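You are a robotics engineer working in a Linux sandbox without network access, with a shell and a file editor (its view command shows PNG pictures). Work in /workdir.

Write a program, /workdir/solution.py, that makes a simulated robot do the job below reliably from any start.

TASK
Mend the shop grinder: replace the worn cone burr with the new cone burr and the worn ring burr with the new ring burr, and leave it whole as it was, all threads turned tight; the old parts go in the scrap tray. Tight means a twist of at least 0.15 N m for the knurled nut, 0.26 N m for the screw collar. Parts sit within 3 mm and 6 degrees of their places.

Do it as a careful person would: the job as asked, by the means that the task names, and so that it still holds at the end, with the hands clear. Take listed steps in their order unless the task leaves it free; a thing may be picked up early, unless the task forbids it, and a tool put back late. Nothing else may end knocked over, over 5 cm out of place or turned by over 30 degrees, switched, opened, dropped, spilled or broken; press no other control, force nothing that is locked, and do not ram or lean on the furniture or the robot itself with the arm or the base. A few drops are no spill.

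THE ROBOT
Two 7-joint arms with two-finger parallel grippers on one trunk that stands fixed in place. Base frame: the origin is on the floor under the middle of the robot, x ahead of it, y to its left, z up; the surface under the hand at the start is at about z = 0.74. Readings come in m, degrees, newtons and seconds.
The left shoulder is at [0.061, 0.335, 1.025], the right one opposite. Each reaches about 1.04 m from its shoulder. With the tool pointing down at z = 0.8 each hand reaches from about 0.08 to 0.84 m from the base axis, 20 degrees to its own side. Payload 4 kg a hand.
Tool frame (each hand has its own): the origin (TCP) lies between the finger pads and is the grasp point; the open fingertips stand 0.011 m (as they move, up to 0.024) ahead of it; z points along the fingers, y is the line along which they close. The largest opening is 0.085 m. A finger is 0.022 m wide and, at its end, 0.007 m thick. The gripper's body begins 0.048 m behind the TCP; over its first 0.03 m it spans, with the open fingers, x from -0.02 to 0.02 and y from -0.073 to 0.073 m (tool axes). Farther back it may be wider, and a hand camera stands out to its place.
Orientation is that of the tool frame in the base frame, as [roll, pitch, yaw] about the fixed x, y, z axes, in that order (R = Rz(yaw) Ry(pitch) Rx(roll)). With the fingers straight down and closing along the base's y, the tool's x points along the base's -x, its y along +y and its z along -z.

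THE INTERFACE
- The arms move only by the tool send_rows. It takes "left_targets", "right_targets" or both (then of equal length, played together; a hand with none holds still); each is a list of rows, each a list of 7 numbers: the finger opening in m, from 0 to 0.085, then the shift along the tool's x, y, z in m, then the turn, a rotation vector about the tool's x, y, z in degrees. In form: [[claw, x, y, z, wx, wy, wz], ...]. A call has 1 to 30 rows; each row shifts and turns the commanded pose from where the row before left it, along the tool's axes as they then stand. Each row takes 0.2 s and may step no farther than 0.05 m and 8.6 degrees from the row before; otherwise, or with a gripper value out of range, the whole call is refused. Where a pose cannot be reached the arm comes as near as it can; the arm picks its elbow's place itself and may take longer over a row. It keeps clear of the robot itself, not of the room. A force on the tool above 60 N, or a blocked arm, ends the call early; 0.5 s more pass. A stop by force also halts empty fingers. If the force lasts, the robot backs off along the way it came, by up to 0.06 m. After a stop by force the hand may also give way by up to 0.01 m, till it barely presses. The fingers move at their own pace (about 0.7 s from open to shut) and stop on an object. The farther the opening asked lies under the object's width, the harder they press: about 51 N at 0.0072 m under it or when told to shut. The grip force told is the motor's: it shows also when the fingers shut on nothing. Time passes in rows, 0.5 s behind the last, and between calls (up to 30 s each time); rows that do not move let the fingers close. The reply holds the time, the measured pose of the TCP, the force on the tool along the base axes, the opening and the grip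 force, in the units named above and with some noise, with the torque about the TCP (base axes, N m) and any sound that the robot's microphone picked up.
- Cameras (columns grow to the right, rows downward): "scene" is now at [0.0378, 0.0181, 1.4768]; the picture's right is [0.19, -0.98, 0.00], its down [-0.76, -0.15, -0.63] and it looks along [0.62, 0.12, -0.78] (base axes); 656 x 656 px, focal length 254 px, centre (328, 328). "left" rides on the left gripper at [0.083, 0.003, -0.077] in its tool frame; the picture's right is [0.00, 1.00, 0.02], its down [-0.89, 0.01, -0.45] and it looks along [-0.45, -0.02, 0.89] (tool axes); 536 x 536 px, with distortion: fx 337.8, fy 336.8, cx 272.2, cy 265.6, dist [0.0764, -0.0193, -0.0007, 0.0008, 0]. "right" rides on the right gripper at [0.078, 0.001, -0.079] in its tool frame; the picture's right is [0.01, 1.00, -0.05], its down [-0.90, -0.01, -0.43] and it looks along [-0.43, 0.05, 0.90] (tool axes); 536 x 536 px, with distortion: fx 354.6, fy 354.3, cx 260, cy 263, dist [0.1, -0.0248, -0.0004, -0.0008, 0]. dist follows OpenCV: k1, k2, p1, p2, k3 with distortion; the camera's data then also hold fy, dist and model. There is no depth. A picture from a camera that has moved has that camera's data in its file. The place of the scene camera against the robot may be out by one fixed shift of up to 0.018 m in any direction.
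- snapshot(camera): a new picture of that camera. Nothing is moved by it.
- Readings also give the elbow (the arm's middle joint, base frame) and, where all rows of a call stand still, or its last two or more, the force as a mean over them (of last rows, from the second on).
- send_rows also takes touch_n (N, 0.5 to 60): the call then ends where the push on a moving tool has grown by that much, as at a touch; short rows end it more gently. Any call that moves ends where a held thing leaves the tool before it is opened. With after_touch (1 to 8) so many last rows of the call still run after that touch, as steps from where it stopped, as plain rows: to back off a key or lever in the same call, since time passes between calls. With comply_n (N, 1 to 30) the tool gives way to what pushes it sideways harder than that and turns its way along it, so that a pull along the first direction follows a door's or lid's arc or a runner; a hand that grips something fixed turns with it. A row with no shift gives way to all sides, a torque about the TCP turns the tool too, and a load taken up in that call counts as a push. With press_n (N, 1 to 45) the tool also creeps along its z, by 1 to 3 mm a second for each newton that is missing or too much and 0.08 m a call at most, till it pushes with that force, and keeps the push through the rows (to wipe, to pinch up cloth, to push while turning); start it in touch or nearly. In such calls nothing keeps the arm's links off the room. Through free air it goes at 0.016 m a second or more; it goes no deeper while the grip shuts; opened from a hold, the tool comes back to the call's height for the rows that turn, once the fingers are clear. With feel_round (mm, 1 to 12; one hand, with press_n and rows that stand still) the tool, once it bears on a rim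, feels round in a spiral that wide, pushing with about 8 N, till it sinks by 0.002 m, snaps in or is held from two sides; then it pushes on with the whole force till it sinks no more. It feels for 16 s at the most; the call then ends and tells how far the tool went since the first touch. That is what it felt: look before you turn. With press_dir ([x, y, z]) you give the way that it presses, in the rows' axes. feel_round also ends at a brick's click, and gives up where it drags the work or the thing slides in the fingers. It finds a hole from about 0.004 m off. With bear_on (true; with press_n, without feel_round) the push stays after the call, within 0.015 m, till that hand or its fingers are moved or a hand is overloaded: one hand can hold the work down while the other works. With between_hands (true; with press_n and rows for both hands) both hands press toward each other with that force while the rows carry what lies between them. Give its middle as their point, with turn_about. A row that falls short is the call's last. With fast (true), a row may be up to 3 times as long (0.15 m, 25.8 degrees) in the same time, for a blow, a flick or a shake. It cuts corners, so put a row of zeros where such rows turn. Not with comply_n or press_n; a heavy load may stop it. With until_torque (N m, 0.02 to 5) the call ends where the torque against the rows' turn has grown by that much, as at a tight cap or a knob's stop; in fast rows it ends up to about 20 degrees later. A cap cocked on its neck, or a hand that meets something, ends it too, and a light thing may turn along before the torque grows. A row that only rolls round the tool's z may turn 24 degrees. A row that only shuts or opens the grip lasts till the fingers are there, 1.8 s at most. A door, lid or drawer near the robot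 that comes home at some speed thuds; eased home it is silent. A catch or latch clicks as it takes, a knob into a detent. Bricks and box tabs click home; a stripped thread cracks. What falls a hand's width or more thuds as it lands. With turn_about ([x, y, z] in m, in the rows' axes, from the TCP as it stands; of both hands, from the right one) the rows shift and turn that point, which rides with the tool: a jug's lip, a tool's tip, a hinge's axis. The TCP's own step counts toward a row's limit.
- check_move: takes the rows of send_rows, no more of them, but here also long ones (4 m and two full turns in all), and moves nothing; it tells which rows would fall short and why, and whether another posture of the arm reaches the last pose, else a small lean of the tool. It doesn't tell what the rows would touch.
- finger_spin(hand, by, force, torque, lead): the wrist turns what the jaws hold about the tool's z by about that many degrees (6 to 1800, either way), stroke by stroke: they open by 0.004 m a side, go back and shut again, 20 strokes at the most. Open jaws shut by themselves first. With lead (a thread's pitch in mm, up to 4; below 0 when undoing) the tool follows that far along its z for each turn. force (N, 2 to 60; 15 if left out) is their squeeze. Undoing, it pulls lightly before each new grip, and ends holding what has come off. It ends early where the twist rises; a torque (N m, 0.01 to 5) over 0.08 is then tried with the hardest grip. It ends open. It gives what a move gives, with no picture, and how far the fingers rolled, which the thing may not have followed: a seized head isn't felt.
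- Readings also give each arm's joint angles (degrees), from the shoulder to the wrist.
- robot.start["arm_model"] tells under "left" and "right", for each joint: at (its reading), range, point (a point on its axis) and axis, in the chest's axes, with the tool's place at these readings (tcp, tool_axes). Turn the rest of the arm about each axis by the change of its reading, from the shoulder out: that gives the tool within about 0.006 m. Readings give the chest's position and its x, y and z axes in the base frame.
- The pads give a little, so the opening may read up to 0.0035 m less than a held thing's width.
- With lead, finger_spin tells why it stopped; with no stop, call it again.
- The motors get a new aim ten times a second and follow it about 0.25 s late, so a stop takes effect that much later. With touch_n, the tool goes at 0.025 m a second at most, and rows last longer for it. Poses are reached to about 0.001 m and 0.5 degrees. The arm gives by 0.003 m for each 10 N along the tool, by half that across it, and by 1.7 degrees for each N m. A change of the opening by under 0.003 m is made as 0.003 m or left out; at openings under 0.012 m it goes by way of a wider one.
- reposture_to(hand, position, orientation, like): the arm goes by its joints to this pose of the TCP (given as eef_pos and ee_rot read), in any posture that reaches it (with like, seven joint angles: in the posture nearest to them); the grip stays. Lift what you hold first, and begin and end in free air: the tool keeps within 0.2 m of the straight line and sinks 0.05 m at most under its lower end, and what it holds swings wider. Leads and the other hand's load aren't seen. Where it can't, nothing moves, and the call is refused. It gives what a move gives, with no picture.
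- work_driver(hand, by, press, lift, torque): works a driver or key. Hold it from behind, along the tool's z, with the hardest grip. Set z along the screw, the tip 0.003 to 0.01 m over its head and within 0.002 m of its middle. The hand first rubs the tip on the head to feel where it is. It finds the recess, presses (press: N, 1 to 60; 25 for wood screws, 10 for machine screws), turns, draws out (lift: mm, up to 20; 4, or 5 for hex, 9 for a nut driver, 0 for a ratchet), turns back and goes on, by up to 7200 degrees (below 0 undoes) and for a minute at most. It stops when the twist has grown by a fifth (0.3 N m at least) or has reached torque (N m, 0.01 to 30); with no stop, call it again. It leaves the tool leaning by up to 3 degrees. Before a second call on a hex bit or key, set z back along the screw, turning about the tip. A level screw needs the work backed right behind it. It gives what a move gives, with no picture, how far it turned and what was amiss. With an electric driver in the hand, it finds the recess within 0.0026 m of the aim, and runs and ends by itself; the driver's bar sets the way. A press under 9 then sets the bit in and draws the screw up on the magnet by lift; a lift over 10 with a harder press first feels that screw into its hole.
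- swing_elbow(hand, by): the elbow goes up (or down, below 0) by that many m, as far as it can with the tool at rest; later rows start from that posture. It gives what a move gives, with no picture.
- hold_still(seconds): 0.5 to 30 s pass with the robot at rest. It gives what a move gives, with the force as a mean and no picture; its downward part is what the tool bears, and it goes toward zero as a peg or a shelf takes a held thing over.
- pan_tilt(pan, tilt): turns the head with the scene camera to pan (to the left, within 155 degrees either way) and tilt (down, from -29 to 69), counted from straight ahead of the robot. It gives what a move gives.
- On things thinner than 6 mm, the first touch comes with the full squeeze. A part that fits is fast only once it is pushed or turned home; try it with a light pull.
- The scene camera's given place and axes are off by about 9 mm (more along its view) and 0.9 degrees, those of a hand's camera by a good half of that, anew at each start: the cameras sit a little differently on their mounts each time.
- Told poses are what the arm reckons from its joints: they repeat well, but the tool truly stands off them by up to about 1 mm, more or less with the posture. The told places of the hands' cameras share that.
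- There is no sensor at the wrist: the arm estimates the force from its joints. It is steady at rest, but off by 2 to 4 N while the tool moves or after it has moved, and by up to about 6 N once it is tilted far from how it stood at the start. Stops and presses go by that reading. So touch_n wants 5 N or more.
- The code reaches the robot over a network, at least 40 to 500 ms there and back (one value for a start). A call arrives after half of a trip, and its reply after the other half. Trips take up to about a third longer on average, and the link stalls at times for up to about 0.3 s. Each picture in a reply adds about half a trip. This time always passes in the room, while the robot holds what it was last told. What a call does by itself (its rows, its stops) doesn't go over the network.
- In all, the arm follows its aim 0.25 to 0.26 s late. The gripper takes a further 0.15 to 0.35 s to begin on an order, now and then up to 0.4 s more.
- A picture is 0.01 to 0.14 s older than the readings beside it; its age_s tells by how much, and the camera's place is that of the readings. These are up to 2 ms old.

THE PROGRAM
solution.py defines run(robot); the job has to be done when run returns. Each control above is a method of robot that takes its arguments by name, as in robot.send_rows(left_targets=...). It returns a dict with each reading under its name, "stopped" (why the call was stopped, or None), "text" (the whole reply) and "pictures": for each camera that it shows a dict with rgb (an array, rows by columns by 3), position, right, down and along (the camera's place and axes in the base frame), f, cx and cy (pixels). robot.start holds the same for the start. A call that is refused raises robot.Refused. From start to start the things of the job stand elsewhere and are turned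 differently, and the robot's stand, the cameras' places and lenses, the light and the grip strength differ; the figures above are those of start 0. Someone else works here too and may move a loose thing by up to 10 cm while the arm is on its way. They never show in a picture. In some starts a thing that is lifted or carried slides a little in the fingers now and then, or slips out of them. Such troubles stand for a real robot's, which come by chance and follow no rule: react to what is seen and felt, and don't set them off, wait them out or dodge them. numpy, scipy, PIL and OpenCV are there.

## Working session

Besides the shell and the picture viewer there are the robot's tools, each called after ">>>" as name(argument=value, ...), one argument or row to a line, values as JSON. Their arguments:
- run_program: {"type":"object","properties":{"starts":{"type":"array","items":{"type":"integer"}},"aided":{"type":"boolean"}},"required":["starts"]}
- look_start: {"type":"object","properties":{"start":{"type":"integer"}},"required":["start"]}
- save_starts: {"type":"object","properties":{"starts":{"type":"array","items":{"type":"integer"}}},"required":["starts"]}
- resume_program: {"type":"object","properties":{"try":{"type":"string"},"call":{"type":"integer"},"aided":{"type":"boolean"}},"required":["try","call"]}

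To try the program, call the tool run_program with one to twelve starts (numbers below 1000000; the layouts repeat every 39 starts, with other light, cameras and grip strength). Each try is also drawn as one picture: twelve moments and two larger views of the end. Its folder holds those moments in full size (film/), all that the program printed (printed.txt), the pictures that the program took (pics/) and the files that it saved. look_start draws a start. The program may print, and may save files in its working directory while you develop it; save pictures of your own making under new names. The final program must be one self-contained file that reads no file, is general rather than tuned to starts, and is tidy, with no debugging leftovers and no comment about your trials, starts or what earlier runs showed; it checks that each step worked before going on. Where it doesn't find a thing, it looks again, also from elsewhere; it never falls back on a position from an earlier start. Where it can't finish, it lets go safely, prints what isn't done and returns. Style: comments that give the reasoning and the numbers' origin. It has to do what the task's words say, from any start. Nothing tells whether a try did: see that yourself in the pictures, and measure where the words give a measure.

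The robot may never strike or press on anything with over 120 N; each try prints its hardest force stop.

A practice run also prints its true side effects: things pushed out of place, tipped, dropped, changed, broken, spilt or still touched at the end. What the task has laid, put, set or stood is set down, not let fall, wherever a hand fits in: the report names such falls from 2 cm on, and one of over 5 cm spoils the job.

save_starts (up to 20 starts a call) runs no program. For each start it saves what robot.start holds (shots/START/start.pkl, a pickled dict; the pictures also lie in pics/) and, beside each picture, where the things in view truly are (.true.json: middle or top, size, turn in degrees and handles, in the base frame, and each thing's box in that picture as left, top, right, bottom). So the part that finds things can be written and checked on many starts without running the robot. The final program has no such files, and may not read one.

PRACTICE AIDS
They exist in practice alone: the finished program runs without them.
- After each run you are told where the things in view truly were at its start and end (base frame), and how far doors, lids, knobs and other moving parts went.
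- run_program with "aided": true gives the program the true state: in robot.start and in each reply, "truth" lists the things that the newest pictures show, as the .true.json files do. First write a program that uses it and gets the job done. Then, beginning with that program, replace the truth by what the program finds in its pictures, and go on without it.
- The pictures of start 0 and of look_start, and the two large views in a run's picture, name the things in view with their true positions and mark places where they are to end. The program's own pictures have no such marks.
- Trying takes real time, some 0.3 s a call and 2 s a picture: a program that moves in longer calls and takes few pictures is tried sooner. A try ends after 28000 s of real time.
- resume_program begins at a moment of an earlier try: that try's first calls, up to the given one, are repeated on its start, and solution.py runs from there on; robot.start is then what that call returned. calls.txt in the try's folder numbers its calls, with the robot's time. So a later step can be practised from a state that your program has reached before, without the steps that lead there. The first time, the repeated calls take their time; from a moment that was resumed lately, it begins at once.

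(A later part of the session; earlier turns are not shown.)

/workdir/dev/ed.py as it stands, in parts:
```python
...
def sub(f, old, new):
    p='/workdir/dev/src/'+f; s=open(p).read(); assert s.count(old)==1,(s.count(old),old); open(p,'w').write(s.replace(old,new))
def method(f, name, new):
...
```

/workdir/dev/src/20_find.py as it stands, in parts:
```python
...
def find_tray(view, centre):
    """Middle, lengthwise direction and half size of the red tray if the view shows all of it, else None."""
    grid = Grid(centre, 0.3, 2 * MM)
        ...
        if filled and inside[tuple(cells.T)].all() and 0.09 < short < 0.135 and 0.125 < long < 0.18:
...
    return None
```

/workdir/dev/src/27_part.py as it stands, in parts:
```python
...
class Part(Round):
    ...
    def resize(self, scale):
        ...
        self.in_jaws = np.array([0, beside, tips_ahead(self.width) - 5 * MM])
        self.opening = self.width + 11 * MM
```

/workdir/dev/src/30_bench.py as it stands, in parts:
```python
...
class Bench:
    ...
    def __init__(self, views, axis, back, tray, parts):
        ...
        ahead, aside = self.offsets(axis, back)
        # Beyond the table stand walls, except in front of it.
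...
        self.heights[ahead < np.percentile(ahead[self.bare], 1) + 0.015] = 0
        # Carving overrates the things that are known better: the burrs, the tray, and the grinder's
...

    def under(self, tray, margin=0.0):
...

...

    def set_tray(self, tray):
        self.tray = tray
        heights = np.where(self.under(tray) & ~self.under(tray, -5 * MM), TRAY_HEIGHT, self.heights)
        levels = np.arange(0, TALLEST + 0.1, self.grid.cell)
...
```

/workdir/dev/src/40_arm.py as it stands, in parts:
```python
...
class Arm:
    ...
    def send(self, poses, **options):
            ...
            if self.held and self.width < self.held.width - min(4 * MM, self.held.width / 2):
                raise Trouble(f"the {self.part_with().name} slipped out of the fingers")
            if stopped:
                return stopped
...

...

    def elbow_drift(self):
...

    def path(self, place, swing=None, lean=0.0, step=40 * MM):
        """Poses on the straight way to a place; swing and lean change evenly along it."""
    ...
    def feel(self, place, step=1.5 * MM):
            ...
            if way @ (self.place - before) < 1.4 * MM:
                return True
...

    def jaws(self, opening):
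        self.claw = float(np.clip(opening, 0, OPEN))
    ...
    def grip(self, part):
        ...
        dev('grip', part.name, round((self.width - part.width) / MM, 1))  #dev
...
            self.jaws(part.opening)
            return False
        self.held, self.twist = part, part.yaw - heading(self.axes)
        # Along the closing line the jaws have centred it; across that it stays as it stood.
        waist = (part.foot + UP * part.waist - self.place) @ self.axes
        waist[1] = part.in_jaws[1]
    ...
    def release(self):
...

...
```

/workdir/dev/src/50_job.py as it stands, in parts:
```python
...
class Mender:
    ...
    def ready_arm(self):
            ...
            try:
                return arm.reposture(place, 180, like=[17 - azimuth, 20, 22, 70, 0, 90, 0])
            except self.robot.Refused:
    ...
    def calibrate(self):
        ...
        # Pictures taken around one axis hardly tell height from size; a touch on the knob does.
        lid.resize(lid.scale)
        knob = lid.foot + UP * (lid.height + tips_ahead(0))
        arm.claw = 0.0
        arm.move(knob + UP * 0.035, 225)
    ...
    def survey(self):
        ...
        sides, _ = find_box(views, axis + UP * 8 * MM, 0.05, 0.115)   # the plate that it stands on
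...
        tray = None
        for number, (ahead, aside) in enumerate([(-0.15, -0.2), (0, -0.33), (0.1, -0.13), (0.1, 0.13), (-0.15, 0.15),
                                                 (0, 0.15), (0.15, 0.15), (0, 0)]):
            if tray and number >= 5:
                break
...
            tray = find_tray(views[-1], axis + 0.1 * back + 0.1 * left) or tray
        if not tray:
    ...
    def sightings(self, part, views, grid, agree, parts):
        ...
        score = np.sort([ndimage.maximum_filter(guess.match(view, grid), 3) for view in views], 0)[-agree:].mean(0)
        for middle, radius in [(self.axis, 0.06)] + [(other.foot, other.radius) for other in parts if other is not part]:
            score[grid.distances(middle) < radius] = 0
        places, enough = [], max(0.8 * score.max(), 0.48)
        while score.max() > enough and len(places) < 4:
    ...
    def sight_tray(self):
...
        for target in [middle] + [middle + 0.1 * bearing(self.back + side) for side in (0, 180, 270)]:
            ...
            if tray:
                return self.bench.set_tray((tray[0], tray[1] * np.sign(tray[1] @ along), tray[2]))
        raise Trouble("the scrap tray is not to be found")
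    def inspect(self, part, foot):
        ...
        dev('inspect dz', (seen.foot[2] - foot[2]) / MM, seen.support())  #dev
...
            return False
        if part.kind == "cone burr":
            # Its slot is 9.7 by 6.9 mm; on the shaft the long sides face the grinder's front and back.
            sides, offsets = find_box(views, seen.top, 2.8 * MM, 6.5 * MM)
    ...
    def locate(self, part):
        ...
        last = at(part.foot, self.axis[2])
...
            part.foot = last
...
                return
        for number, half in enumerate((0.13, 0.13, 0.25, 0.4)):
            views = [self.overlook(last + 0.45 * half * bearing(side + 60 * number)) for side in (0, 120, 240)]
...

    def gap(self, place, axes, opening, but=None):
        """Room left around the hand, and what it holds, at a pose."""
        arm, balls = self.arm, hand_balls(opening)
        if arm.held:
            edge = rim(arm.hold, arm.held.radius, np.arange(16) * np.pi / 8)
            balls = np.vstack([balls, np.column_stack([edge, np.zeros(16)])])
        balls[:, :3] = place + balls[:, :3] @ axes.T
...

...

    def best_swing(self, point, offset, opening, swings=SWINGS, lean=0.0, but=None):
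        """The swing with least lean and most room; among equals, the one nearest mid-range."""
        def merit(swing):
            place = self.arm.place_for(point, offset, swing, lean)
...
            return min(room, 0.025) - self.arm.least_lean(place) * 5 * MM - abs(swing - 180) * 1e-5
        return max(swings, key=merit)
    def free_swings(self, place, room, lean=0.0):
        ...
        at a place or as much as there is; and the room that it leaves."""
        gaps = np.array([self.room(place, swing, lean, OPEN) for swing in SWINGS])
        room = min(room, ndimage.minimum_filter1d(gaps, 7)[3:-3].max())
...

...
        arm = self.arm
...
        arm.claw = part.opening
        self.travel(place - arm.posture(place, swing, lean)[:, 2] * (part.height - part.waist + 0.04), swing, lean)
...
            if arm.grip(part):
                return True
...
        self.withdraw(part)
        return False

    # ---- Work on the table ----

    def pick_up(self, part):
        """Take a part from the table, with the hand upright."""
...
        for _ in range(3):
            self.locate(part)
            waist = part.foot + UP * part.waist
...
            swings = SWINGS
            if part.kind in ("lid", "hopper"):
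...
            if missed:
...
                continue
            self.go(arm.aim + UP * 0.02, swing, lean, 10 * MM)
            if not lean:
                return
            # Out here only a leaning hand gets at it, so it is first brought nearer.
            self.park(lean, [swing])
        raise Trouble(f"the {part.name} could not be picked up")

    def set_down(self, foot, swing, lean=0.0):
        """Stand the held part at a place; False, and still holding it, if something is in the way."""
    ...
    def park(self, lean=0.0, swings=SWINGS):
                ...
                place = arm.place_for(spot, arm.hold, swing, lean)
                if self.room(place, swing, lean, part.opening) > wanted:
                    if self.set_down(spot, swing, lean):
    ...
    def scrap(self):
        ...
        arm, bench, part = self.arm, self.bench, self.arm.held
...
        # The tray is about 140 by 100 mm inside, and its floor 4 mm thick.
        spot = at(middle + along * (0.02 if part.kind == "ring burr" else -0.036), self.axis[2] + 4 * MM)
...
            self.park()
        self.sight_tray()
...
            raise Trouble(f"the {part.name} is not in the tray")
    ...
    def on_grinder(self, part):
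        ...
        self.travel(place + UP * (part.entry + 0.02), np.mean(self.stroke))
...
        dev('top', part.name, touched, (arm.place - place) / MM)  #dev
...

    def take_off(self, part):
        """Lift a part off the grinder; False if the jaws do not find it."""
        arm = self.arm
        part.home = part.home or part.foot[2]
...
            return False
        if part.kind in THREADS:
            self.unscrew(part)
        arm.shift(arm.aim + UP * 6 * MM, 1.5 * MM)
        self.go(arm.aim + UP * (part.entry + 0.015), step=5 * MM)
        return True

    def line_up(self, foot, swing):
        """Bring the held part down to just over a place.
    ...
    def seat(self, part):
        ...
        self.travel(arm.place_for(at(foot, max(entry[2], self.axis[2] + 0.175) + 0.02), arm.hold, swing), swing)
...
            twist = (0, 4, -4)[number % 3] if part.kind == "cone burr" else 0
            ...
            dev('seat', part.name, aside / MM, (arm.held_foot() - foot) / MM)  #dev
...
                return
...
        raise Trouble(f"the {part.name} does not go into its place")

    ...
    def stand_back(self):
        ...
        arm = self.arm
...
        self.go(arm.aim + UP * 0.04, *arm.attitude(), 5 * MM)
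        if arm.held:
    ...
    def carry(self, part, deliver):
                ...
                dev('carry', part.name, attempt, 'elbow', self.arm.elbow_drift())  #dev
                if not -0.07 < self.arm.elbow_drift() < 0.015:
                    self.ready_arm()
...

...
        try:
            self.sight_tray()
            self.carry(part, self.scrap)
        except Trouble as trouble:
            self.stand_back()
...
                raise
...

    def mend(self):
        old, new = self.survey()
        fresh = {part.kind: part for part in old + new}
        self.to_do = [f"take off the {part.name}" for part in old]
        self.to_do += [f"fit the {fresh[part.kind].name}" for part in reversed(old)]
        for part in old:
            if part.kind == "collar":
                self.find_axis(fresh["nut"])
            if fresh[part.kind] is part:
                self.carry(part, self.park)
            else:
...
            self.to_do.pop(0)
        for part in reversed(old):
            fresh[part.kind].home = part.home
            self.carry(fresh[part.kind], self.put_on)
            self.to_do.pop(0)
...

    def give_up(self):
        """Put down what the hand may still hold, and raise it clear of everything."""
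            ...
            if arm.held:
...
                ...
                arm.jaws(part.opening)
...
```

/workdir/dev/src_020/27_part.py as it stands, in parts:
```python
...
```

View /workdir/pics/a.png

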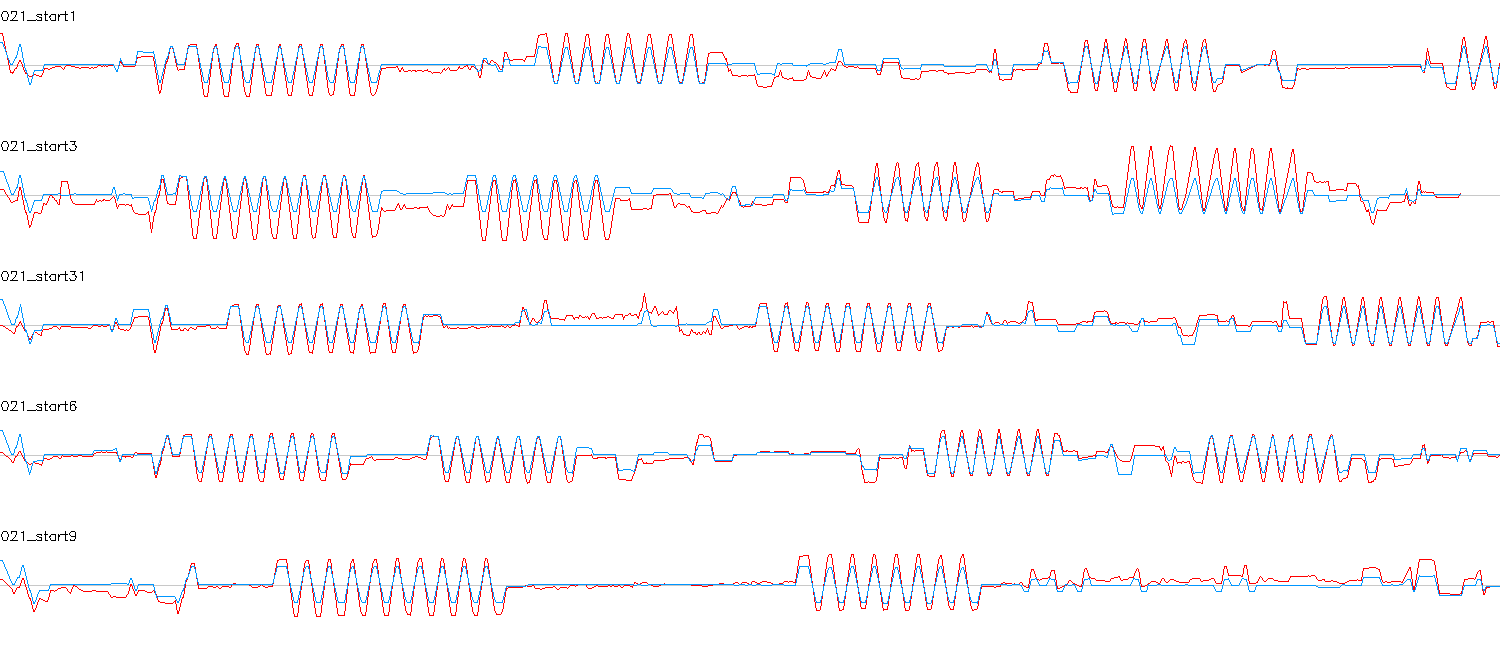

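```bash
cd /workdir && cat > /tmp/e3.py <<'E'
import sys,re; sys.path.insert(0,'/workdir/dev')
from ed import *
f='40_arm.py'
sub(f,'''                return True
        return False

    def jaws''','''                return True
        return way @ (self.aim - self.place) > 2.5 * MM

    def jaws''')
sub(f,'''        if abs(self.width - part.width) > 2 * MM + 0.02 * part.width + 0.1 * MM * max(self.attitude()[1], 0):
''','''        # The pads give a little; those of a leaning hand also reach down to where the cone is wider.
        if not -2.2 * MM < self.width - part.width < (1.5 + 0.12 * max(self.attitude()[1] - 5, 0)) * MM:
''')
sub(f,'''        self.part_with()
        self.jaws(self.width + 11 * MM)''','''        self.jaws(self.part_with().opening)''')
method(f,'elbow_drift','''
    def elbow_at(self, place, swing):
        """Where the elbow stands, seen from above: half way out, and swung aside as the wrist rolls."""
        out = at(place - self.shoulder, 0)
        aside = 0.045 / np.linalg.norm(out) * (180 - swing) / 135
        return self.shoulder + out / 2 + aside * bearing(self.azimuth(place) + 90)

    def elbow_drift(self):
        """How far the elbow has wandered to the left of that."""
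        return (self.elbow - self.elbow_at(self.place, self.rough_swing)) @ bearing(self.azimuth(self.place) + 90)
''')
sub('27_part.py','self.width + 16 * MM','self.width + 11 * MM')

f='20_find.py'
sub(f,'"""Middle and lengthwise direction of the red tray','"""Middle, lengthwise direction and half size of the red tray')
sub(f,'''            return at(grid.corner + grid.cell * np.array(middle), centre[2]), bearing(angle + 90 * np.argmax(size))''',
'''            return (at(grid.corner + grid.cell * np.array(middle), centre[2]),
                    bearing(angle + 90 * np.argmax(size)), np.array([long, short]) / 2)''')

f='30_bench.py'
sub(f,'''        # Beyond the table stand walls, except in front of it.
''','''        # Beyond the table stand walls, except in front of it.
        self.left_edge = np.percentile(aside[self.bare], 99.8)
''')
method(f,'under','''
    def under(self, tray, margin=0.0):
        middle, direction, (length, width) = tray
        along, across = np.abs(self.offsets(middle, direction))
        return (along < length + margin) & (across < width + margin)

    def in_tray(self, part):
        return self.under(self.tray, -part.radius / 2)[self.grid.index(part.foot)]
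''')
sub(f,'np.where(self.under(tray), TRAY_HEIGHT, self.heights)','np.where(self.under(tray) & ~self.under(tray, -5 * MM), TRAY_HEIGHT, self.heights)')

f='50_job.py'
sub(f,'20, 15, 70, 0, 90, 0]','20, 22, 70, 0, 90, 0]')
sub(f,'like=[12 - azimuth','like=[17 - azimuth')
sub(f,'-0.06 < self.arm.elbow_drift() < 0.025','-0.07 < self.arm.elbow_drift() < 0.015')
sub(f,'''        knob = lid.foot + UP * (lid.height + tips_ahead(0))
''','''        lid.resize(lid.scale)
        knob = lid.foot + UP * (lid.height + tips_ahead(0))
''')
sub(f,'''        back = bearing(min(sides, key=lambda side: abs(wrap(side - self.arm.azimuth(axis)))))
        left = np.cross(UP, back)
''','''        self.back = min(sides, key=lambda side: abs(wrap(side - self.arm.azimuth(axis))))
        back, left = bearing(self.back), bearing(self.back + 90)
''')
sub(f,'''            self.arm.move(axis + ahead * back + aside * left + UP * 0.38, 180, 20)
            views.append(self.arm.look())
''','''            views.append(self.overlook(axis + ahead * back + aside * left))
''')
sub(f,'(0, 0.18), (0.18, 0.18), (0, 0)','(0, 0.15), (0.15, 0.15), (0, 0)')
sub(f,'(tray[0], tray[1] * np.sign(tray[1] @ along))','(tray[0], tray[1] * np.sign(tray[1] @ along), tray[2])')
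sub(f,'middle, along = self.bench.tray','middle, along, _ = self.bench.tray')
sub(f,'middle, along = bench.tray','middle, along, _ = bench.tray')
sub(f,'''        if part.kind == "cone burr":
            # Its slot''','''        if any(np.linalg.norm(seen.top - other.top) < 6 * MM for other in self.bench.parts if other is not part):
            return False
        if part.kind == "cone burr":
            # Its slot''')
sub(f,'''        if np.linalg.norm(last - self.axis) > 0.06 and self.inspect(part, last):
            return
''','''        if np.linalg.norm(last - self.axis) > 0.05:
            part.foot = last
            if self.inspect(part, last):
                return
''')
sub(f,'[(other.foot, 0.015) for','[(other.foot, other.radius) for')
sub(f,'max(0.8 * score.max(), 0.45)','max(0.8 * score.max(), 0.48)')
method(f,'gap','''
    def gap(self, place, axes, opening, but=None):
        """Room left around the hand, and what it holds, at a pose."""
        arm, balls = self.arm, hand_balls(opening)
        if arm.held:
            edge = rim(arm.hold, arm.held.radius, np.arange(16) * np.pi / 8)
            balls = np.vstack([balls, np.column_stack([edge, np.zeros(16)])])
        balls[:, :3] = place + balls[:, :3] @ axes.T
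        return self.bench.gap(balls, but or arm.held) if self.bench else np.inf

    def room(self, place, swing, lean, opening, but=None):
        """The same for a posture, and for the elbow too, which is kept 7 cm inside the table's edge by the wall."""
        elbow = (self.arm.elbow_at(place, swing) - self.axis) @ bearing(self.back + 90)
        return min(self.gap(place, self.arm.posture(place, swing, lean), opening, but),
                   self.bench.left_edge - 0.07 - elbow)
''')
sub(f,'''            room = self.gap(place, self.arm.posture(place, swing, lean), opening, but)
''','''            room = self.room(place, swing, lean, opening, but)
''')
sub(f,'self.gap(place, self.arm.posture(place, swing, lean), OPEN) for swing','self.room(place, swing, lean, OPEN) for swing')
sub(f,'if self.gap(place, arm.posture(place, swing, lean), part.opening) > wanted','if self.room(place, swing, lean, part.opening) > wanted')
sub(f,'''    # ---- Work on the table ----
''','''    def take_hold(self, part, swing, lean=0.0):
        """Lower the open fingers around a part and grip it; False, with the hand drawn back, if that fails."""
        arm = self.arm
        place = arm.place_for(part.foot + UP * part.waist, part.in_jaws, swing, lean)
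        dev('pick', part.name, swing, lean, self.room(place, swing, lean, part.opening, part))  #dev
        arm.claw = part.opening
        self.travel(place - arm.posture(place, swing, lean)[:, 2] * (part.height - part.waist + 0.04), swing, lean)
        if self.lower(place):
            arm.shift(arm.place + UP * 2 * MM)   # the fingertips come forward as they shut
        while arm.place[2] - place[2] < 4.5 * MM:
            if arm.grip(part):
                return True
            arm.shift(arm.aim + UP * 2.5 * MM)   # fingers that are too deep shut on what is wider below
        self.withdraw(part)
        return False

    # ---- Work on the table ----
''')
method(f,'pick_up','''
    def pick_up(self, part):
        """Take a part from the table, with the hand upright."""
        arm, missed = self.arm, None
        for _ in range(3):
            self.locate(part)
            waist = part.foot + UP * part.waist
            lean = arm.least_lean(waist + UP * 0.025)
            swings = SWINGS
            if part.kind in ("lid", "hopper"):
                # The wrist must have enough of its turn left to put these back the way they were.
                swings = swings[np.abs(wrap(swings + arm.azimuth(waist) - arm.azimuth(self.axis) - part.yaw - 180)) < 135]
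            if missed:
                swings = swings[np.abs(wrap(swings - missed, 180)) > 25]
            swing = 180 if lean > 8 else self.best_swing(waist, part.in_jaws, part.opening, swings, lean, part)
            if not self.take_hold(part, swing, lean):
                missed = swing
                continue
            self.go(arm.aim + UP * 0.02, swing, lean, 10 * MM)
            if not lean:
                return
            # Out here only a leaning hand gets at it, so it is first brought nearer.
            self.park(lean, [swing])
        raise Trouble(f"the {part.name} could not be picked up")
''')
sub(f,'''(0.022 if part.kind == "ring burr" else -0.037), self.axis[2] + 3 * MM)
        if not self.set_down(spot, self.best_swing(spot, arm.hold, part.width + 11 * MM)):''','''(0.02 if part.kind == "ring burr" else -0.036), self.axis[2] + 4 * MM)
        if not self.set_down(spot, self.best_swing(spot, arm.hold, part.opening)):''')
sub(f,'The tray is 140 by 100 mm inside, and its floor 3 mm thick.','The tray is about 140 by 100 mm inside, and its floor 4 mm thick.')
sub(f,'if not bench.under(bench.tray, -part.radius)[bench.grid.index(part.foot)]:','if not bench.in_tray(part):')
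sub(f,'''            return False
        if part.kind == "hopper":
            return self.inspect(part, foot)''','''            return False
        part.foot = foot
        if part.kind == "hopper":
            return self.inspect(part, foot)''')
sub(f,'touched = self.lower(place, 4 * MM)','touched = self.lower(place, 6.5 * MM)')
method(f,'take_off','''
    def take_off(self, part):
        """Lift a part off the grinder; False if the jaws do not find it."""
        arm = self.arm
        part.home = part.home or part.foot[2]
        swing = self.best_swing(part.foot + UP * part.waist, part.in_jaws, part.opening, but=part)
        if not self.take_hold(part, self.stroke[0] if part.kind in THREADS else swing):
            return False
        if part.kind in THREADS:
            self.unscrew(part)
        arm.shift(arm.aim + UP * 6 * MM, 1.5 * MM)
        self.go(arm.aim + UP * (part.entry + 0.015), step=5 * MM)
        return True
''')
sub(f,'''        for number, aside in enumerate(SEARCH):''','''        # It is in if it has sunk half way, by reckoning or against the highest edge that it has landed on.
        depth = max((entry - foot)[2], 3.5 * MM)
        low_enough = foot[2] + min(depth / 2, 6 * MM)
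        for number, aside in enumerate([*SEARCH, *SEARCH[:7]]):''')
sub(f,'''            if arm.held_foot()[2] - foot[2] < np.clip((entry - foot)[2] / 2, 1.8 * MM, 6 * MM):
                return
''','''            if arm.held_foot()[2] < low_enough:
                return
            low_enough = max(low_enough, arm.held_foot()[2] - 0.7 * depth)
''')
sub(f,'''        if arm.held and arm.feel(arm.aim + UP * 10 * MM):
            arm.release()
''','''        if not arm.held:
            arm.jaws(arm.claw + 10 * MM)
        elif arm.feel(arm.aim + UP * 10 * MM):
            arm.release()   # it is stuck on the grinder
''')
method(f,'mend','''
    def discard(self, part):
        """Take a worn burr to the tray. Once it is out of the grinder, trouble with it holds up nothing else."""
        try:
            self.sight_tray()
            self.carry(part, self.scrap)
        except Trouble as trouble:
            self.stand_back()
            if self.on_grinder(part):
                raise
            print(f"The {part.name} is not set down in the tray, as {trouble}.")

    def mend(self):
        old, new = self.survey()
        fresh = {part.kind: part for part in old + new}
        self.to_do = [f"take off the {part.name}" for part in old]
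        self.to_do += [f"fit the {fresh[part.kind].name}" for part in reversed(old)]
        for part in old:
            if part.kind == "collar":
                self.find_axis(fresh["nut"])
            if fresh[part.kind] is part:
                self.carry(part, self.park)
            else:
                self.discard(part)
            self.to_do.pop(0)
        for part in reversed(old):
            fresh[part.kind].home = part.home
            self.carry(fresh[part.kind], self.put_on)
            self.to_do.pop(0)
        self.travel(self.axis + 0.15 * bearing(self.back - 100) + UP * 0.42, 180)
''')
sub(f,'''                arm.part_with()
                arm.feel(at(arm.aim, self.axis[2]), 5 * MM)
                arm.jaws(arm.width + 11 * MM)''','''                part = arm.part_with()
                arm.feel(at(arm.aim, self.axis[2]), 5 * MM)
                arm.jaws(part.opening)''')
E
python /tmp/e3.py && cat > dev/inject.py <<'E'


# ---- dev: let go of things on purpose, to exercise the recovery code ----
_plain = _Proxy.__getattr__
def _getattr(s, name):
    call = _plain(s, name)
    if name != 'send_rows': return call
    def send(**kw):
        import sys
        rows = kw.get('left_targets'); arm = sys._getframe(1).f_locals.get('self')
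        st = s.__dict__.setdefault('inj', {'rng': np.random.default_rng(int(abs(s.start['left_eef_pos'][0]) * 1e5) + SEED), 'done': set()})
        part = getattr(arm, 'held', None)
        if rows and part and len(kw) == 1 and len(rows) >= 3 and np.linalg.norm(rows[0][1:4]) > 0.004:
            fr = sys._getframe(1)
            while fr and fr.f_code.co_name != 'carry': fr = fr.f_back
            key = (part.name, fr and fr.f_locals['deliver'].__name__)
            length = len(rows) * np.linalg.norm(rows[0][1:4])
            if key not in st['done'] and st['rng'].random() < RATE * (0.04 + length):
                st['done'].add(key); k = int(st['rng'].integers(0, len(rows) - 1))
                dev('INJECT', key, 'row', k, 'of', len(rows), np.round(rows[0][1:4], 3))
                call(left_targets=[[part.width + 0.008 if i >= k else r[0], *r[1:]] for i, r in enumerate(rows[:k + 3])])
                d = call(left_targets=[[rows[0][0], 0, 0, 0, 0, 0, 0]])
                d['stopped'] = 'injected'
                return d
        return call(**kw)
    return send
_Proxy.__getattr__ = _getattr
RATE, SEED = 1.0, 0
E
dev/build.sh && grep -n "def __getattr__" -B1 -A4 dev/wrap.py | head -8
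```

```text
1395 solution.py
26-            s.last[t['name']] = line
27:    def __getattr__(s, name):
28-        def call(**kw):
29-            d = getattr(s.r, name)(**kw); s.n += 1; s.keep(name, kw, d); return d
30-        return call
31-_run = run
```

>>> run_program(
  starts=[4,5,28,31,10,11,12,13],
  aided=true,
)

```text
start 4: the program ran to its end; ended at 1630 s after 793 calls; force stops 0; side effects: none; picture: runs/022_start4/film.png
truly, at the start (base frame, m): new cone burr middle [0.58, 0.04, 0.759], turned 159.0 degrees; new ring burr middle [0.734, 0.048, 0.758], turned 104.0 degrees; bean hopper middle [0.653, 0.149, 0.957], turned -88.0 degrees; hopper lid middle [0.653, 0.149, 1.012], turned -88.0 degrees; screw collar middle [0.653, 0.149, 0.894], turned -88.0 degrees; scrap tray top [0.728, 0.363, 0.75], turned -73.0 degrees; outlet gate middle [0.536, -0.182, 0.788], turned -80.0 degrees; slotted block middle [0.536, -0.182, 0.758], turned -80.0 degrees
truly, at the end (base frame, m): bean hopper middle [0.653, 0.15, 0.957], turned -89.0 degrees; hopper lid middle [0.653, 0.149, 1.012], turned -88.0 degrees; screw collar middle [0.653, 0.149, 0.894], turned -53.0 degrees; worn cone burr middle [0.74, 0.327, 0.763], turned -72.0 degrees; worn ring burr middle [0.722, 0.381, 0.762], turned -97.0 degrees; scrap tray top [0.728, 0.363, 0.75], turned -73.0 degrees; outlet gate middle [0.536, -0.182, 0.788], turned -80.0 degrees

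start 5: the program ran to its end; ended at 1481 s after 819 calls; force stops 0; side effects: none; picture: runs/022_start5/film.png
truly, at the start (base frame, m): new cone burr middle [0.537, 0.098, 0.757], turned 175.0 degrees; new ring burr middle [0.422, -0.091, 0.756], turned -122.0 degrees; bean hopper middle [0.456, 0.181, 0.947], turned -85.0 degrees; hopper lid middle [0.456, 0.181, 1.0], turned -85.0 degrees; screw collar middle [0.456, 0.181, 0.887], turned 92.0 degrees; scrap tray top [0.553, 0.379, 0.749], turned -67.0 degrees; outlet gate middle [0.364, -0.189, 0.789], turned -88.0 degrees; white bush middle [0.455, -0.166, 0.757], turned -105.0 degrees; star knob middle [0.597, -0.138, 0.76], turned -32.0 degrees; slotted block middle [0.364, -0.189, 0.757], turned -88.0 degrees; leaflet middle [0.772, 0.029, 0.887], turned -89.0 degrees; steel arm middle [0.507, -0.241, 0.765], turned 11.0 degrees
truly, at the end (base frame, m): bean hopper middle [0.456, 0.181, 0.946], turned -85.0 degrees; hopper lid middle [0.456, 0.18, 0.999], turned -85.0 degrees; screw collar middle [0.456, 0.181, 0.886], turned 64.0 degrees; worn cone burr middle [0.566, 0.347, 0.761], turned -123.0 degrees; worn ring burr middle [0.545, 0.398, 0.76], turned 3.0 degrees; scrap tray top [0.553, 0.379, 0.749], turned -67.0 degrees; outlet gate middle [0.364, -0.189, 0.789], turned -88.0 degrees

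start 28: the program ran to its end; ended at 1693 s after 926 calls; force stops 0; side effects: none; picture: runs/022_start28/film.png
truly, at the start (base frame, m): new cone burr middle [0.492, -0.117, 0.761], turned 176.0 degrees; new ring burr middle [0.498, -0.234, 0.76], turned 120.0 degrees; bean hopper middle [0.628, 0.009, 0.95], turned -103.0 degrees; hopper lid middle [0.628, 0.009, 1.004], turned -103.0 degrees; screw collar middle [0.628, 0.009, 0.891], turned -103.0 degrees; scrap tray top [0.78, 0.189, 0.753], turned -98.0 degrees; outlet gate middle [0.439, -0.286, 0.792], turned -145.0 degrees; tumbler middle [0.55, 0.191, 0.795], turned -57.0 degrees; slotted block middle [0.439, -0.286, 0.761], turned -145.0 degrees
truly, at the end (base frame, m): bean hopper middle [0.627, 0.009, 0.95], turned -105.0 degrees; hopper lid middle [0.627, 0.009, 1.004], turned -104.0 degrees; screw collar middle [0.628, 0.009, 0.891], turned 92.0 degrees; worn cone burr middle [0.775, 0.154, 0.765], turned 176.0 degrees; worn ring burr middle [0.783, 0.209, 0.764], turned 56.0 degrees; scrap tray top [0.78, 0.189, 0.753], turned -98.0 degrees; outlet gate middle [0.439, -0.286, 0.792], turned -145.0 degrees; steel arm middle [0.471, -0.398, 0.769], turned -8.0 degrees; leaflet middle [0.83, -0.274, 0.888], turned -99.0 degrees; slotted block middle [0.439, -0.286, 0.761], turned -145.0 degrees

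start 31: the program ran to its end; ended at 1515 s after 845 calls; force stops 0; side effects: none; picture: runs/022_start31/film.png
truly, at the start (base frame, m): new cone burr middle [0.709, -0.025, 0.744], turned -105.0 degrees; new ring burr middle [0.659, -0.052, 0.743], turned 97.0 degrees; bean hopper middle [0.635, 0.105, 0.941], turned -95.0 degrees; hopper lid middle [0.635, 0.105, 0.997], turned -95.0 degrees; screw collar middle [0.635, 0.105, 0.879], turned -95.0 degrees; scrap tray top [0.76, 0.272, 0.735], turned -104.0 degrees
truly, at the end (base frame, m): bean hopper middle [0.635, 0.106, 0.941], turned -98.0 degrees; hopper lid middle [0.634, 0.105, 0.997], turned -95.0 degrees; screw collar middle [0.635, 0.105, 0.879], turned -94.0 degrees; worn cone burr middle [0.751, 0.238, 0.748], turned 39.0 degrees; worn ring burr middle [0.766, 0.292, 0.747], turned -46.0 degrees; scrap tray top [0.761, 0.272, 0.735], turned -104.0 degrees; outlet gate middle [0.504, -0.254, 0.777], turned -71.0 degrees

start 10: the program ran to its end; ended at 1704 s after 854 calls; force stops 0; side effects: none; picture: runs/022_start10/film.png
truly, at the start (base frame, m): new cone burr middle [0.49, -0.128, 0.76], turned 155.0 degrees; new ring burr middle [0.486, 0.009, 0.759], turned -130.0 degrees; bean hopper middle [0.565, 0.161, 0.961], turned -89.0 degrees; hopper lid middle [0.565, 0.161, 1.018], turned -89.0 degrees; screw collar middle [0.565, 0.161, 0.898], turned -89.0 degrees; scrap tray top [0.65, 0.386, 0.751], turned -99.0 degrees; outlet gate middle [0.439, -0.183, 0.788], turned -129.0 degrees; slotted block middle [0.439, -0.183, 0.759], turned -129.0 degrees; chaff brush middle [0.634, -0.019, 0.847], turned -129.0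 degrees
truly, at the end (base frame, m): bean hopper middle [0.566, 0.161, 0.961], turned -91.0 degrees; hopper lid middle [0.565, 0.161, 1.018], turned -89.0 degrees; screw collar middle [0.565, 0.161, 0.898], turned 139.0 degrees; worn cone burr middle [0.645, 0.35, 0.764], turned 157.0 degrees; worn ring burr middle [0.655, 0.406, 0.763], turned -123.0 degrees; scrap tray top [0.65, 0.386, 0.751], turned -99.0 degrees; chaff brush middle [0.634, -0.019, 0.847], turned -129.0 degrees; outlet gate middle [0.439, -0.183, 0.788], turned -129.0 degrees

start 11: the program ran to its end; ended at 1569 s after 829 calls; force stops 0; side effects: none; picture: runs/022_start11/film.png
truly, at the start (base frame, m): new cone burr middle [0.487, 0.074, 0.75], turned -127.0 degrees; new ring burr middle [0.395, 0.191, 0.749], turned -99.0 degrees; bean hopper middle [0.509, 0.276, 0.948], turned -77.0 degrees; hopper lid middle [0.509, 0.276, 1.004], turned -77.0 degrees; screw collar middle [0.509, 0.276, 0.886], turned -77.0 degrees; scrap tray top [0.552, 0.468, 0.741], turned -64.0 degrees; outlet gate middle [0.449, -0.102, 0.785], turned -69.0 degrees; slotted block middle [0.449, -0.102, 0.75], turned -69.0 degrees; white bush middle [0.541, -0.062, 0.751], turned -39.0 degrees
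truly, at the end (base frame, m): bean hopper middle [0.51, 0.276, 0.948], turned -76.0 degrees; hopper lid middle [0.51, 0.276, 1.004], turned -77.0 degrees; screw collar middle [0.509, 0.276, 0.886], turned -70.0 degrees; worn cone burr middle [0.568, 0.436, 0.754], turned -58.0 degrees; worn ring burr middle [0.543, 0.487, 0.753], turned -7.0 degrees; scrap tray top [0.552, 0.468, 0.741], turned -64.0 degrees; chaff brush middle [0.641, 0.198, 0.837], turned 50.0 degrees; outlet gate middle [0.449, -0.102, 0.785], turned -69.0 degrees; star knob middle [0.628, -0.029, 0.753], turned -111.0 degrees; white bush middle [0.541, -0.062, 0.751], turned -39.0 degrees

start 12: the program ran to its end; ended at 876 s after 646 calls; force stops 0; side effects: none; picture: runs/022_start12/film.png
truly, at the start (base frame, m): new cone burr middle [0.697, -0.009, 0.76], turned -155.0 degrees; new ring burr middle [0.492, -0.026, 0.759], turned 3.0 degrees; bean hopper middle [0.596, 0.125, 0.951], turned -97.0 degrees; hopper lid middle [0.596, 0.125, 1.005], turned -97.0 degrees; screw collar middle [0.596, 0.125, 0.891], turned 140.0 degrees; scrap tray top [0.729, 0.292, 0.752], turned -114.0 degrees; outlet gate middle [0.406, -0.206, 0.789], turned -103.0 degrees; slotted block middle [0.406, -0.206, 0.759], turned -103.0 degrees; chaff brush middle [0.571, 0.323, 0.847], turned -86.0 degrees; tumbler middle [0.574, -0.161, 0.793], turned -106.0 degrees; white bush middle [0.513, -0.223, 0.76], turned -96.0 degrees
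truly, at the end (base frame, m): new cone burr middle [0.697, -0.009, 0.76], turned -155.0 degrees; new ring burr middle [0.492, -0.026, 0.759], turned 3.0 degrees; bean hopper middle [0.756, 0.092, 0.792], turned -63.0 degrees; finger guard middle [0.677, 0.002, 0.765], turned 38.0 degrees; hopper lid middle [0.605, -0.041, 0.764], turned -125.0 degrees; knurled nut middle [0.596, 0.125, 0.906], turned -97.0 degrees; screw collar middle [0.596, 0.125, 0.891], turned 142.0 degrees; worn ring burr middle [0.596, 0.125, 0.877], turned -97.0 degrees; scrap tray top [0.729, 0.292, 0.752], turned -114.0 degrees; chaff brush middle [0.571, 0.323, 0.847], turned -86.0 degrees; scrap tray middle [0.729, 0.292, 0.764], turned -114.0 degrees; leaflet middle [0.9, -0.019, 0.888], turned -94.0 degrees; outlet gate middle [0.406, -0.206, 0.789], turned -103.0 degrees
Beginning this step anew, as there is no room for the hopper.
Beginning this step anew, as the hopper slipped out of the fingers.
Beginning this step anew, as the hopper is not to be found.
Beginning this step anew, as the hopper is not to be found.
Beginning this step anew, as the hopper is not to be found.
Stopped, as the hopper gave trouble 5 times. Not done: take off the hopper, take off the collar, take off the worn ring burr, take off the nut, take off the spacer, take off the worn cone burr, fit the new cone burr, fit the spacer, fit the nut, fit the new ring burr, fit the collar, fit the hopper, fit the lid.

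start 13: the program ran to its end; ended at 1536 s after 787 calls; force stops 0; side effects: none; picture: runs/022_start13/film.png
truly, at the start (base frame, m): new cone burr middle [0.739, 0.401, 0.743], turned 14.0 degrees; new ring burr middle [0.628, 0.228, 0.742], turned 81.0 degrees; bean hopper middle [0.634, 0.357, 0.93], turned -76.0 degrees; hopper lid middle [0.634, 0.357, 0.983], turned -76.0 degrees; screw collar middle [0.634, 0.357, 0.871], turned -76.0 degrees; scrap tray top [0.665, 0.579, 0.734], turned -63.0 degrees; outlet gate middle [0.644, -0.008, 0.777], turned -120.0 degrees; slotted block middle [0.644, -0.008, 0.743], turned -120.0 degrees
truly, at the end (base frame, m): bean hopper middle [0.634, 0.357, 0.93], turned -76.0 degrees; hopper lid middle [0.634, 0.357, 0.983], turned -76.0 degrees; screw collar middle [0.634, 0.357, 0.871], turned -61.0 degrees; worn cone burr middle [0.683, 0.547, 0.746], turned -134.0 degrees; worn ring burr middle [0.656, 0.598, 0.746], turned -175.0 degrees; scrap tray top [0.665, 0.579, 0.734], turned -63.0 degrees; outlet gate middle [0.644, -0.008, 0.777], turned -120.0 degrees; white bush middle [0.69, 0.036, 0.745], turned -108.0 degrees
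```

```bash
cd /workdir && python dev/sum.py 022; python dev/t_wall.py 022 0.23; awk '/^carry hopper 0/{p=1} p' runs/022_start12/log.txt | grep -vE "^ +[0-9]+ (snap|send)|= (outlet|slotted|thick|steel|scrap|finger|bean)" | cut -c1-130 | head -50
```

```text
022_start10 elbow -0.04 0.04 x2 ncon+0.8 spa+1.1 nut+0.2 nrin+0.4 col+1.5 hop+0.2 lid+0.4
022_start11 elbow -0.07 0.04 x3 ncon+0.8 spa+0.9 nut+0.0 nrin-0.0 col+1.4 hop-0.0 lid-0.1
022_start12 elbow -0.02 0.01 x1 
022_start13 elbow -0.03 0.03 x3 ncon+1.4 spa+1.1 nut+0.2 nrin+0.3 col+1.1 hop-0.1 lid+0.3
022_start28 elbow -0.03 0.02 x2 ncon+1.3 spa+1.6 nut+1.0 nrin+0.8 col+2.1 +2.4 +2.8 +3.2 +3.2 +3.7 +3.5 +5.9 +6.8 +6.0 +8.4 +8.7 +5.1 hop-0.0 lid+0.8
022_start31 elbow -0.03 0.02 x2 ncon+0.6 spa+1.1 nut-0.3 nrin-0.0 col+1.0 hop+1.9 lid+0.0
022_start4 elbow -0.05 0.02 x2 ncon+0.8 spa+0.9 nut+0.3 nrin+0.2 col+0.9 hop-0.1 lid+0.1
022_start5 elbow -0.08 0.02 x3 ncon+0.3 spa+0.4 nut-0.4 nrin+0.4 col+0.6 hop-0.3 lid-0.4
grip lid -0.4/-0.3/-0.1/-0.1/-0.1; hop -1.1/-0.86/-0.4/0.58/0.7; col -0.6/-0.4/0.3/0.6/0.7; wrin -1/-0.52/0/0.1/0.1; nut -1/-1/-0.8/-0.6/0.4; spa -1/-0.94/-0.5/0/0.5; wcon -0.5/-0.38/-0.1/0.18/0.3; ncon -0.5/-0.36/-0.05/0.36/0.5; nrin -0.5/-0.26/0/0.32/0.4
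set lid -0.82/-0.7/0.037/1/2.8; hop 0.16/2.9/20/21/22; col -1.8/-1.7/-0.91/-0.62/-0.6; wrin -0.88/-0.65/-0.18/0.2/0.41; nut -0.68/-0.68/0.11/0.17/0.19; spa -2.1/-2/-1.2/-0.58/-0.5; wcon -1.2/-1.1/-0.27/-0.17/-0.16; nrin -0.091/0.23/1.5/2.8/3.1; ncon 0.72/0.72/0.72/0.72/0.72
top lid -0.21/-0.17/0/0.15/0.18; col -1.1/-0.3/0/0.2/0.3; wrin -0.4/-0.088/0.16/0.33/0.34; nut -1.2/-0.66/0/0.2/0.2; spa -1.2/-0.79/-0.34/0.1/0.2; wcon -0.53/-0.34/-0.006/0.3/0.37; ncon -0.1/-0.1/0/0.14/0.2; nrin -0.2/-0.08/0/0.14/0.2
pick lid 12/12/13/58/62; hop 28/34/57/65/70; col 11/12/18/31/48; wrin 2/2/10/10/10; nut 5.3/7.1/14/28/33; spa 4.3/4.6/15/28/33; wcon 5.9/6/9.9/10/10; ncon 4.7/9.7/18/24/25; nrin 9.8/10/23/31/44
inspect hop 0.17/0.3/0.61/0.65/0.7; dz -1.4/-0.71/0.26/1/1.9; ncon 0.69/0.7/0.81/0.92/0.93; spa 0.69/0.7/0.75/0.77/0.79; nut 0.77/0.77/0.79/0.8/0.81; nrin 0.7/0.72/0.81/0.89/0.93; col 0.66/0.7/0.76/0.8/0.83; lid 0.75/0.76/0.8/0.82/0.83
lined  0.042/0.1/0.25/0.54/2.1
022_start12 sh 0.15 elbow 0.24 call 288 tcp left 0.27 R 0.62 z 0.8551 [-10.  53. -10.  60.   8.  68.  86.]
022_start4 sh 0.2 elbow 0.239 call 435 tcp left 0.19 R 0.42 z 0.8354 [-11.  32. -15. 108.  13.  41.  34.]
carry hopper 0 elbow -0.0176
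travel [0.5961 0.1252 1.0597] 135.0 0.0 level 0.312
travel [0.5961 0.1252 1.0597] 225.0 0.0 level 0.312
inspect hopper 0.1527 [0.45 0.61 0.47 0.35 0.3  0.22 0.21 0.19 0.17]
inspect dz 0.7155 [0.53 0.51]
VS hopper [0.5961 0.1251 0.9073] [0.1 0.1 0.3]
pick hopper 180.0 0.0 0.0574
travel [0.61   0.1719 1.0546] 180.0 0.0 level 0.312
grip hopper -0.6
travel [0.5286 0.2547 0.9347] 75.0 0.0 level 0.276
set hopper True [0.0552 0.1599 8.9834]
travel [0.4377 0.3108 0.9347] 255.0 0.0 level 0.217
set hopper True [0.2153 0.0647 9.1834]
travel [0.4501 0.3702 0.9347] 285.0 0.0 level 0.187
set hopper True [0.0535 0.151  9.1834]
travel [0.4413 0.3488 0.9347] 285.0 0.0 level 0.187
set hopper True [-0.4965 -0.2627  9.1834]
travel [0.4533 0.3562 0.9347] 210.0 0.0 level 0.217
set hopper True [0.0746 0.1802 9.0834]
travel [ 0.4417 -0.0617  0.9347] 210.0 0.0 level 0.217
set hopper True [ 0.2726 -0.3685  9.3834]
travel [ 0.4801 -0.0733  0.9347] 210.0 0.0 level 0.187
set hopper True [0.1653 0.     9.2834]
travel [ 0.4608 -0.0655  0.9347] 210.0 0.0 level 0.187
set hopper True [0.3043 0.2721 9.2834]
travel [0.4414 0.3186 0.9347] 210.0 0.0 level 0.217
set hopper True [-0.4268  0.6766  9.1834]
travel [ 0.4406 -0.0414  0.9347] 210.0 0.0 level 0.217
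set hopper True [-0.0585 -0.2908  9.3834]
travel [0.5286 0.2547 0.9347] 75.0 0.0 level 0.217
set hopper True [-0.1448 -0.1401  8.8834]
travel [0.4377 0.3108 0.9347] 255.0 0.0 level 0.217
set hopper True [-0.2847  0.1647 12.9834]
travel [0.4501 0.3702 0.9347] 285.0 0.0 level 0.187
set hopper True [-0.5465 -0.349  13.1834]
travel [0.4414 0.2934 0.9347] 225.0 0.0 level 0.187
set hopper True [-0.1096  0.2232 12.9834]
travel [0.4413 0.3488 0.9347] 285.0 0.0 level 0.187
set hopper True [-0.5965  0.0373 13.1834]
travel [0.71   0.1821 0.9347] 210.0 0.0 level 0.367
set hopper True [ 0.1412  0.0956 13.1834]
travel [0.4642 0.2957 0.9347] 240.0 0.0 level 0.277
set hopper True [-0.5373 -0.3606 19.2834]
travel [0.4533 0.3562 0.9347] 210.0 0.0 level 0.187
set hopper True [-0.4254 -0.5198 19.0834]
travel [0.4784 0.3839 0.9347] 180.0 0.0 level 0.187
set hopper True [-0.2781 -0.1579 20.2834]
travel [0.696  0.1579 0.9347] 225.0 0.0 level 0.367
set hopper True [-0.3146 -0.1556 20.6834]
travel [0.4456 0.0962 0.9347] 210.0 0.0 level 0.277
```

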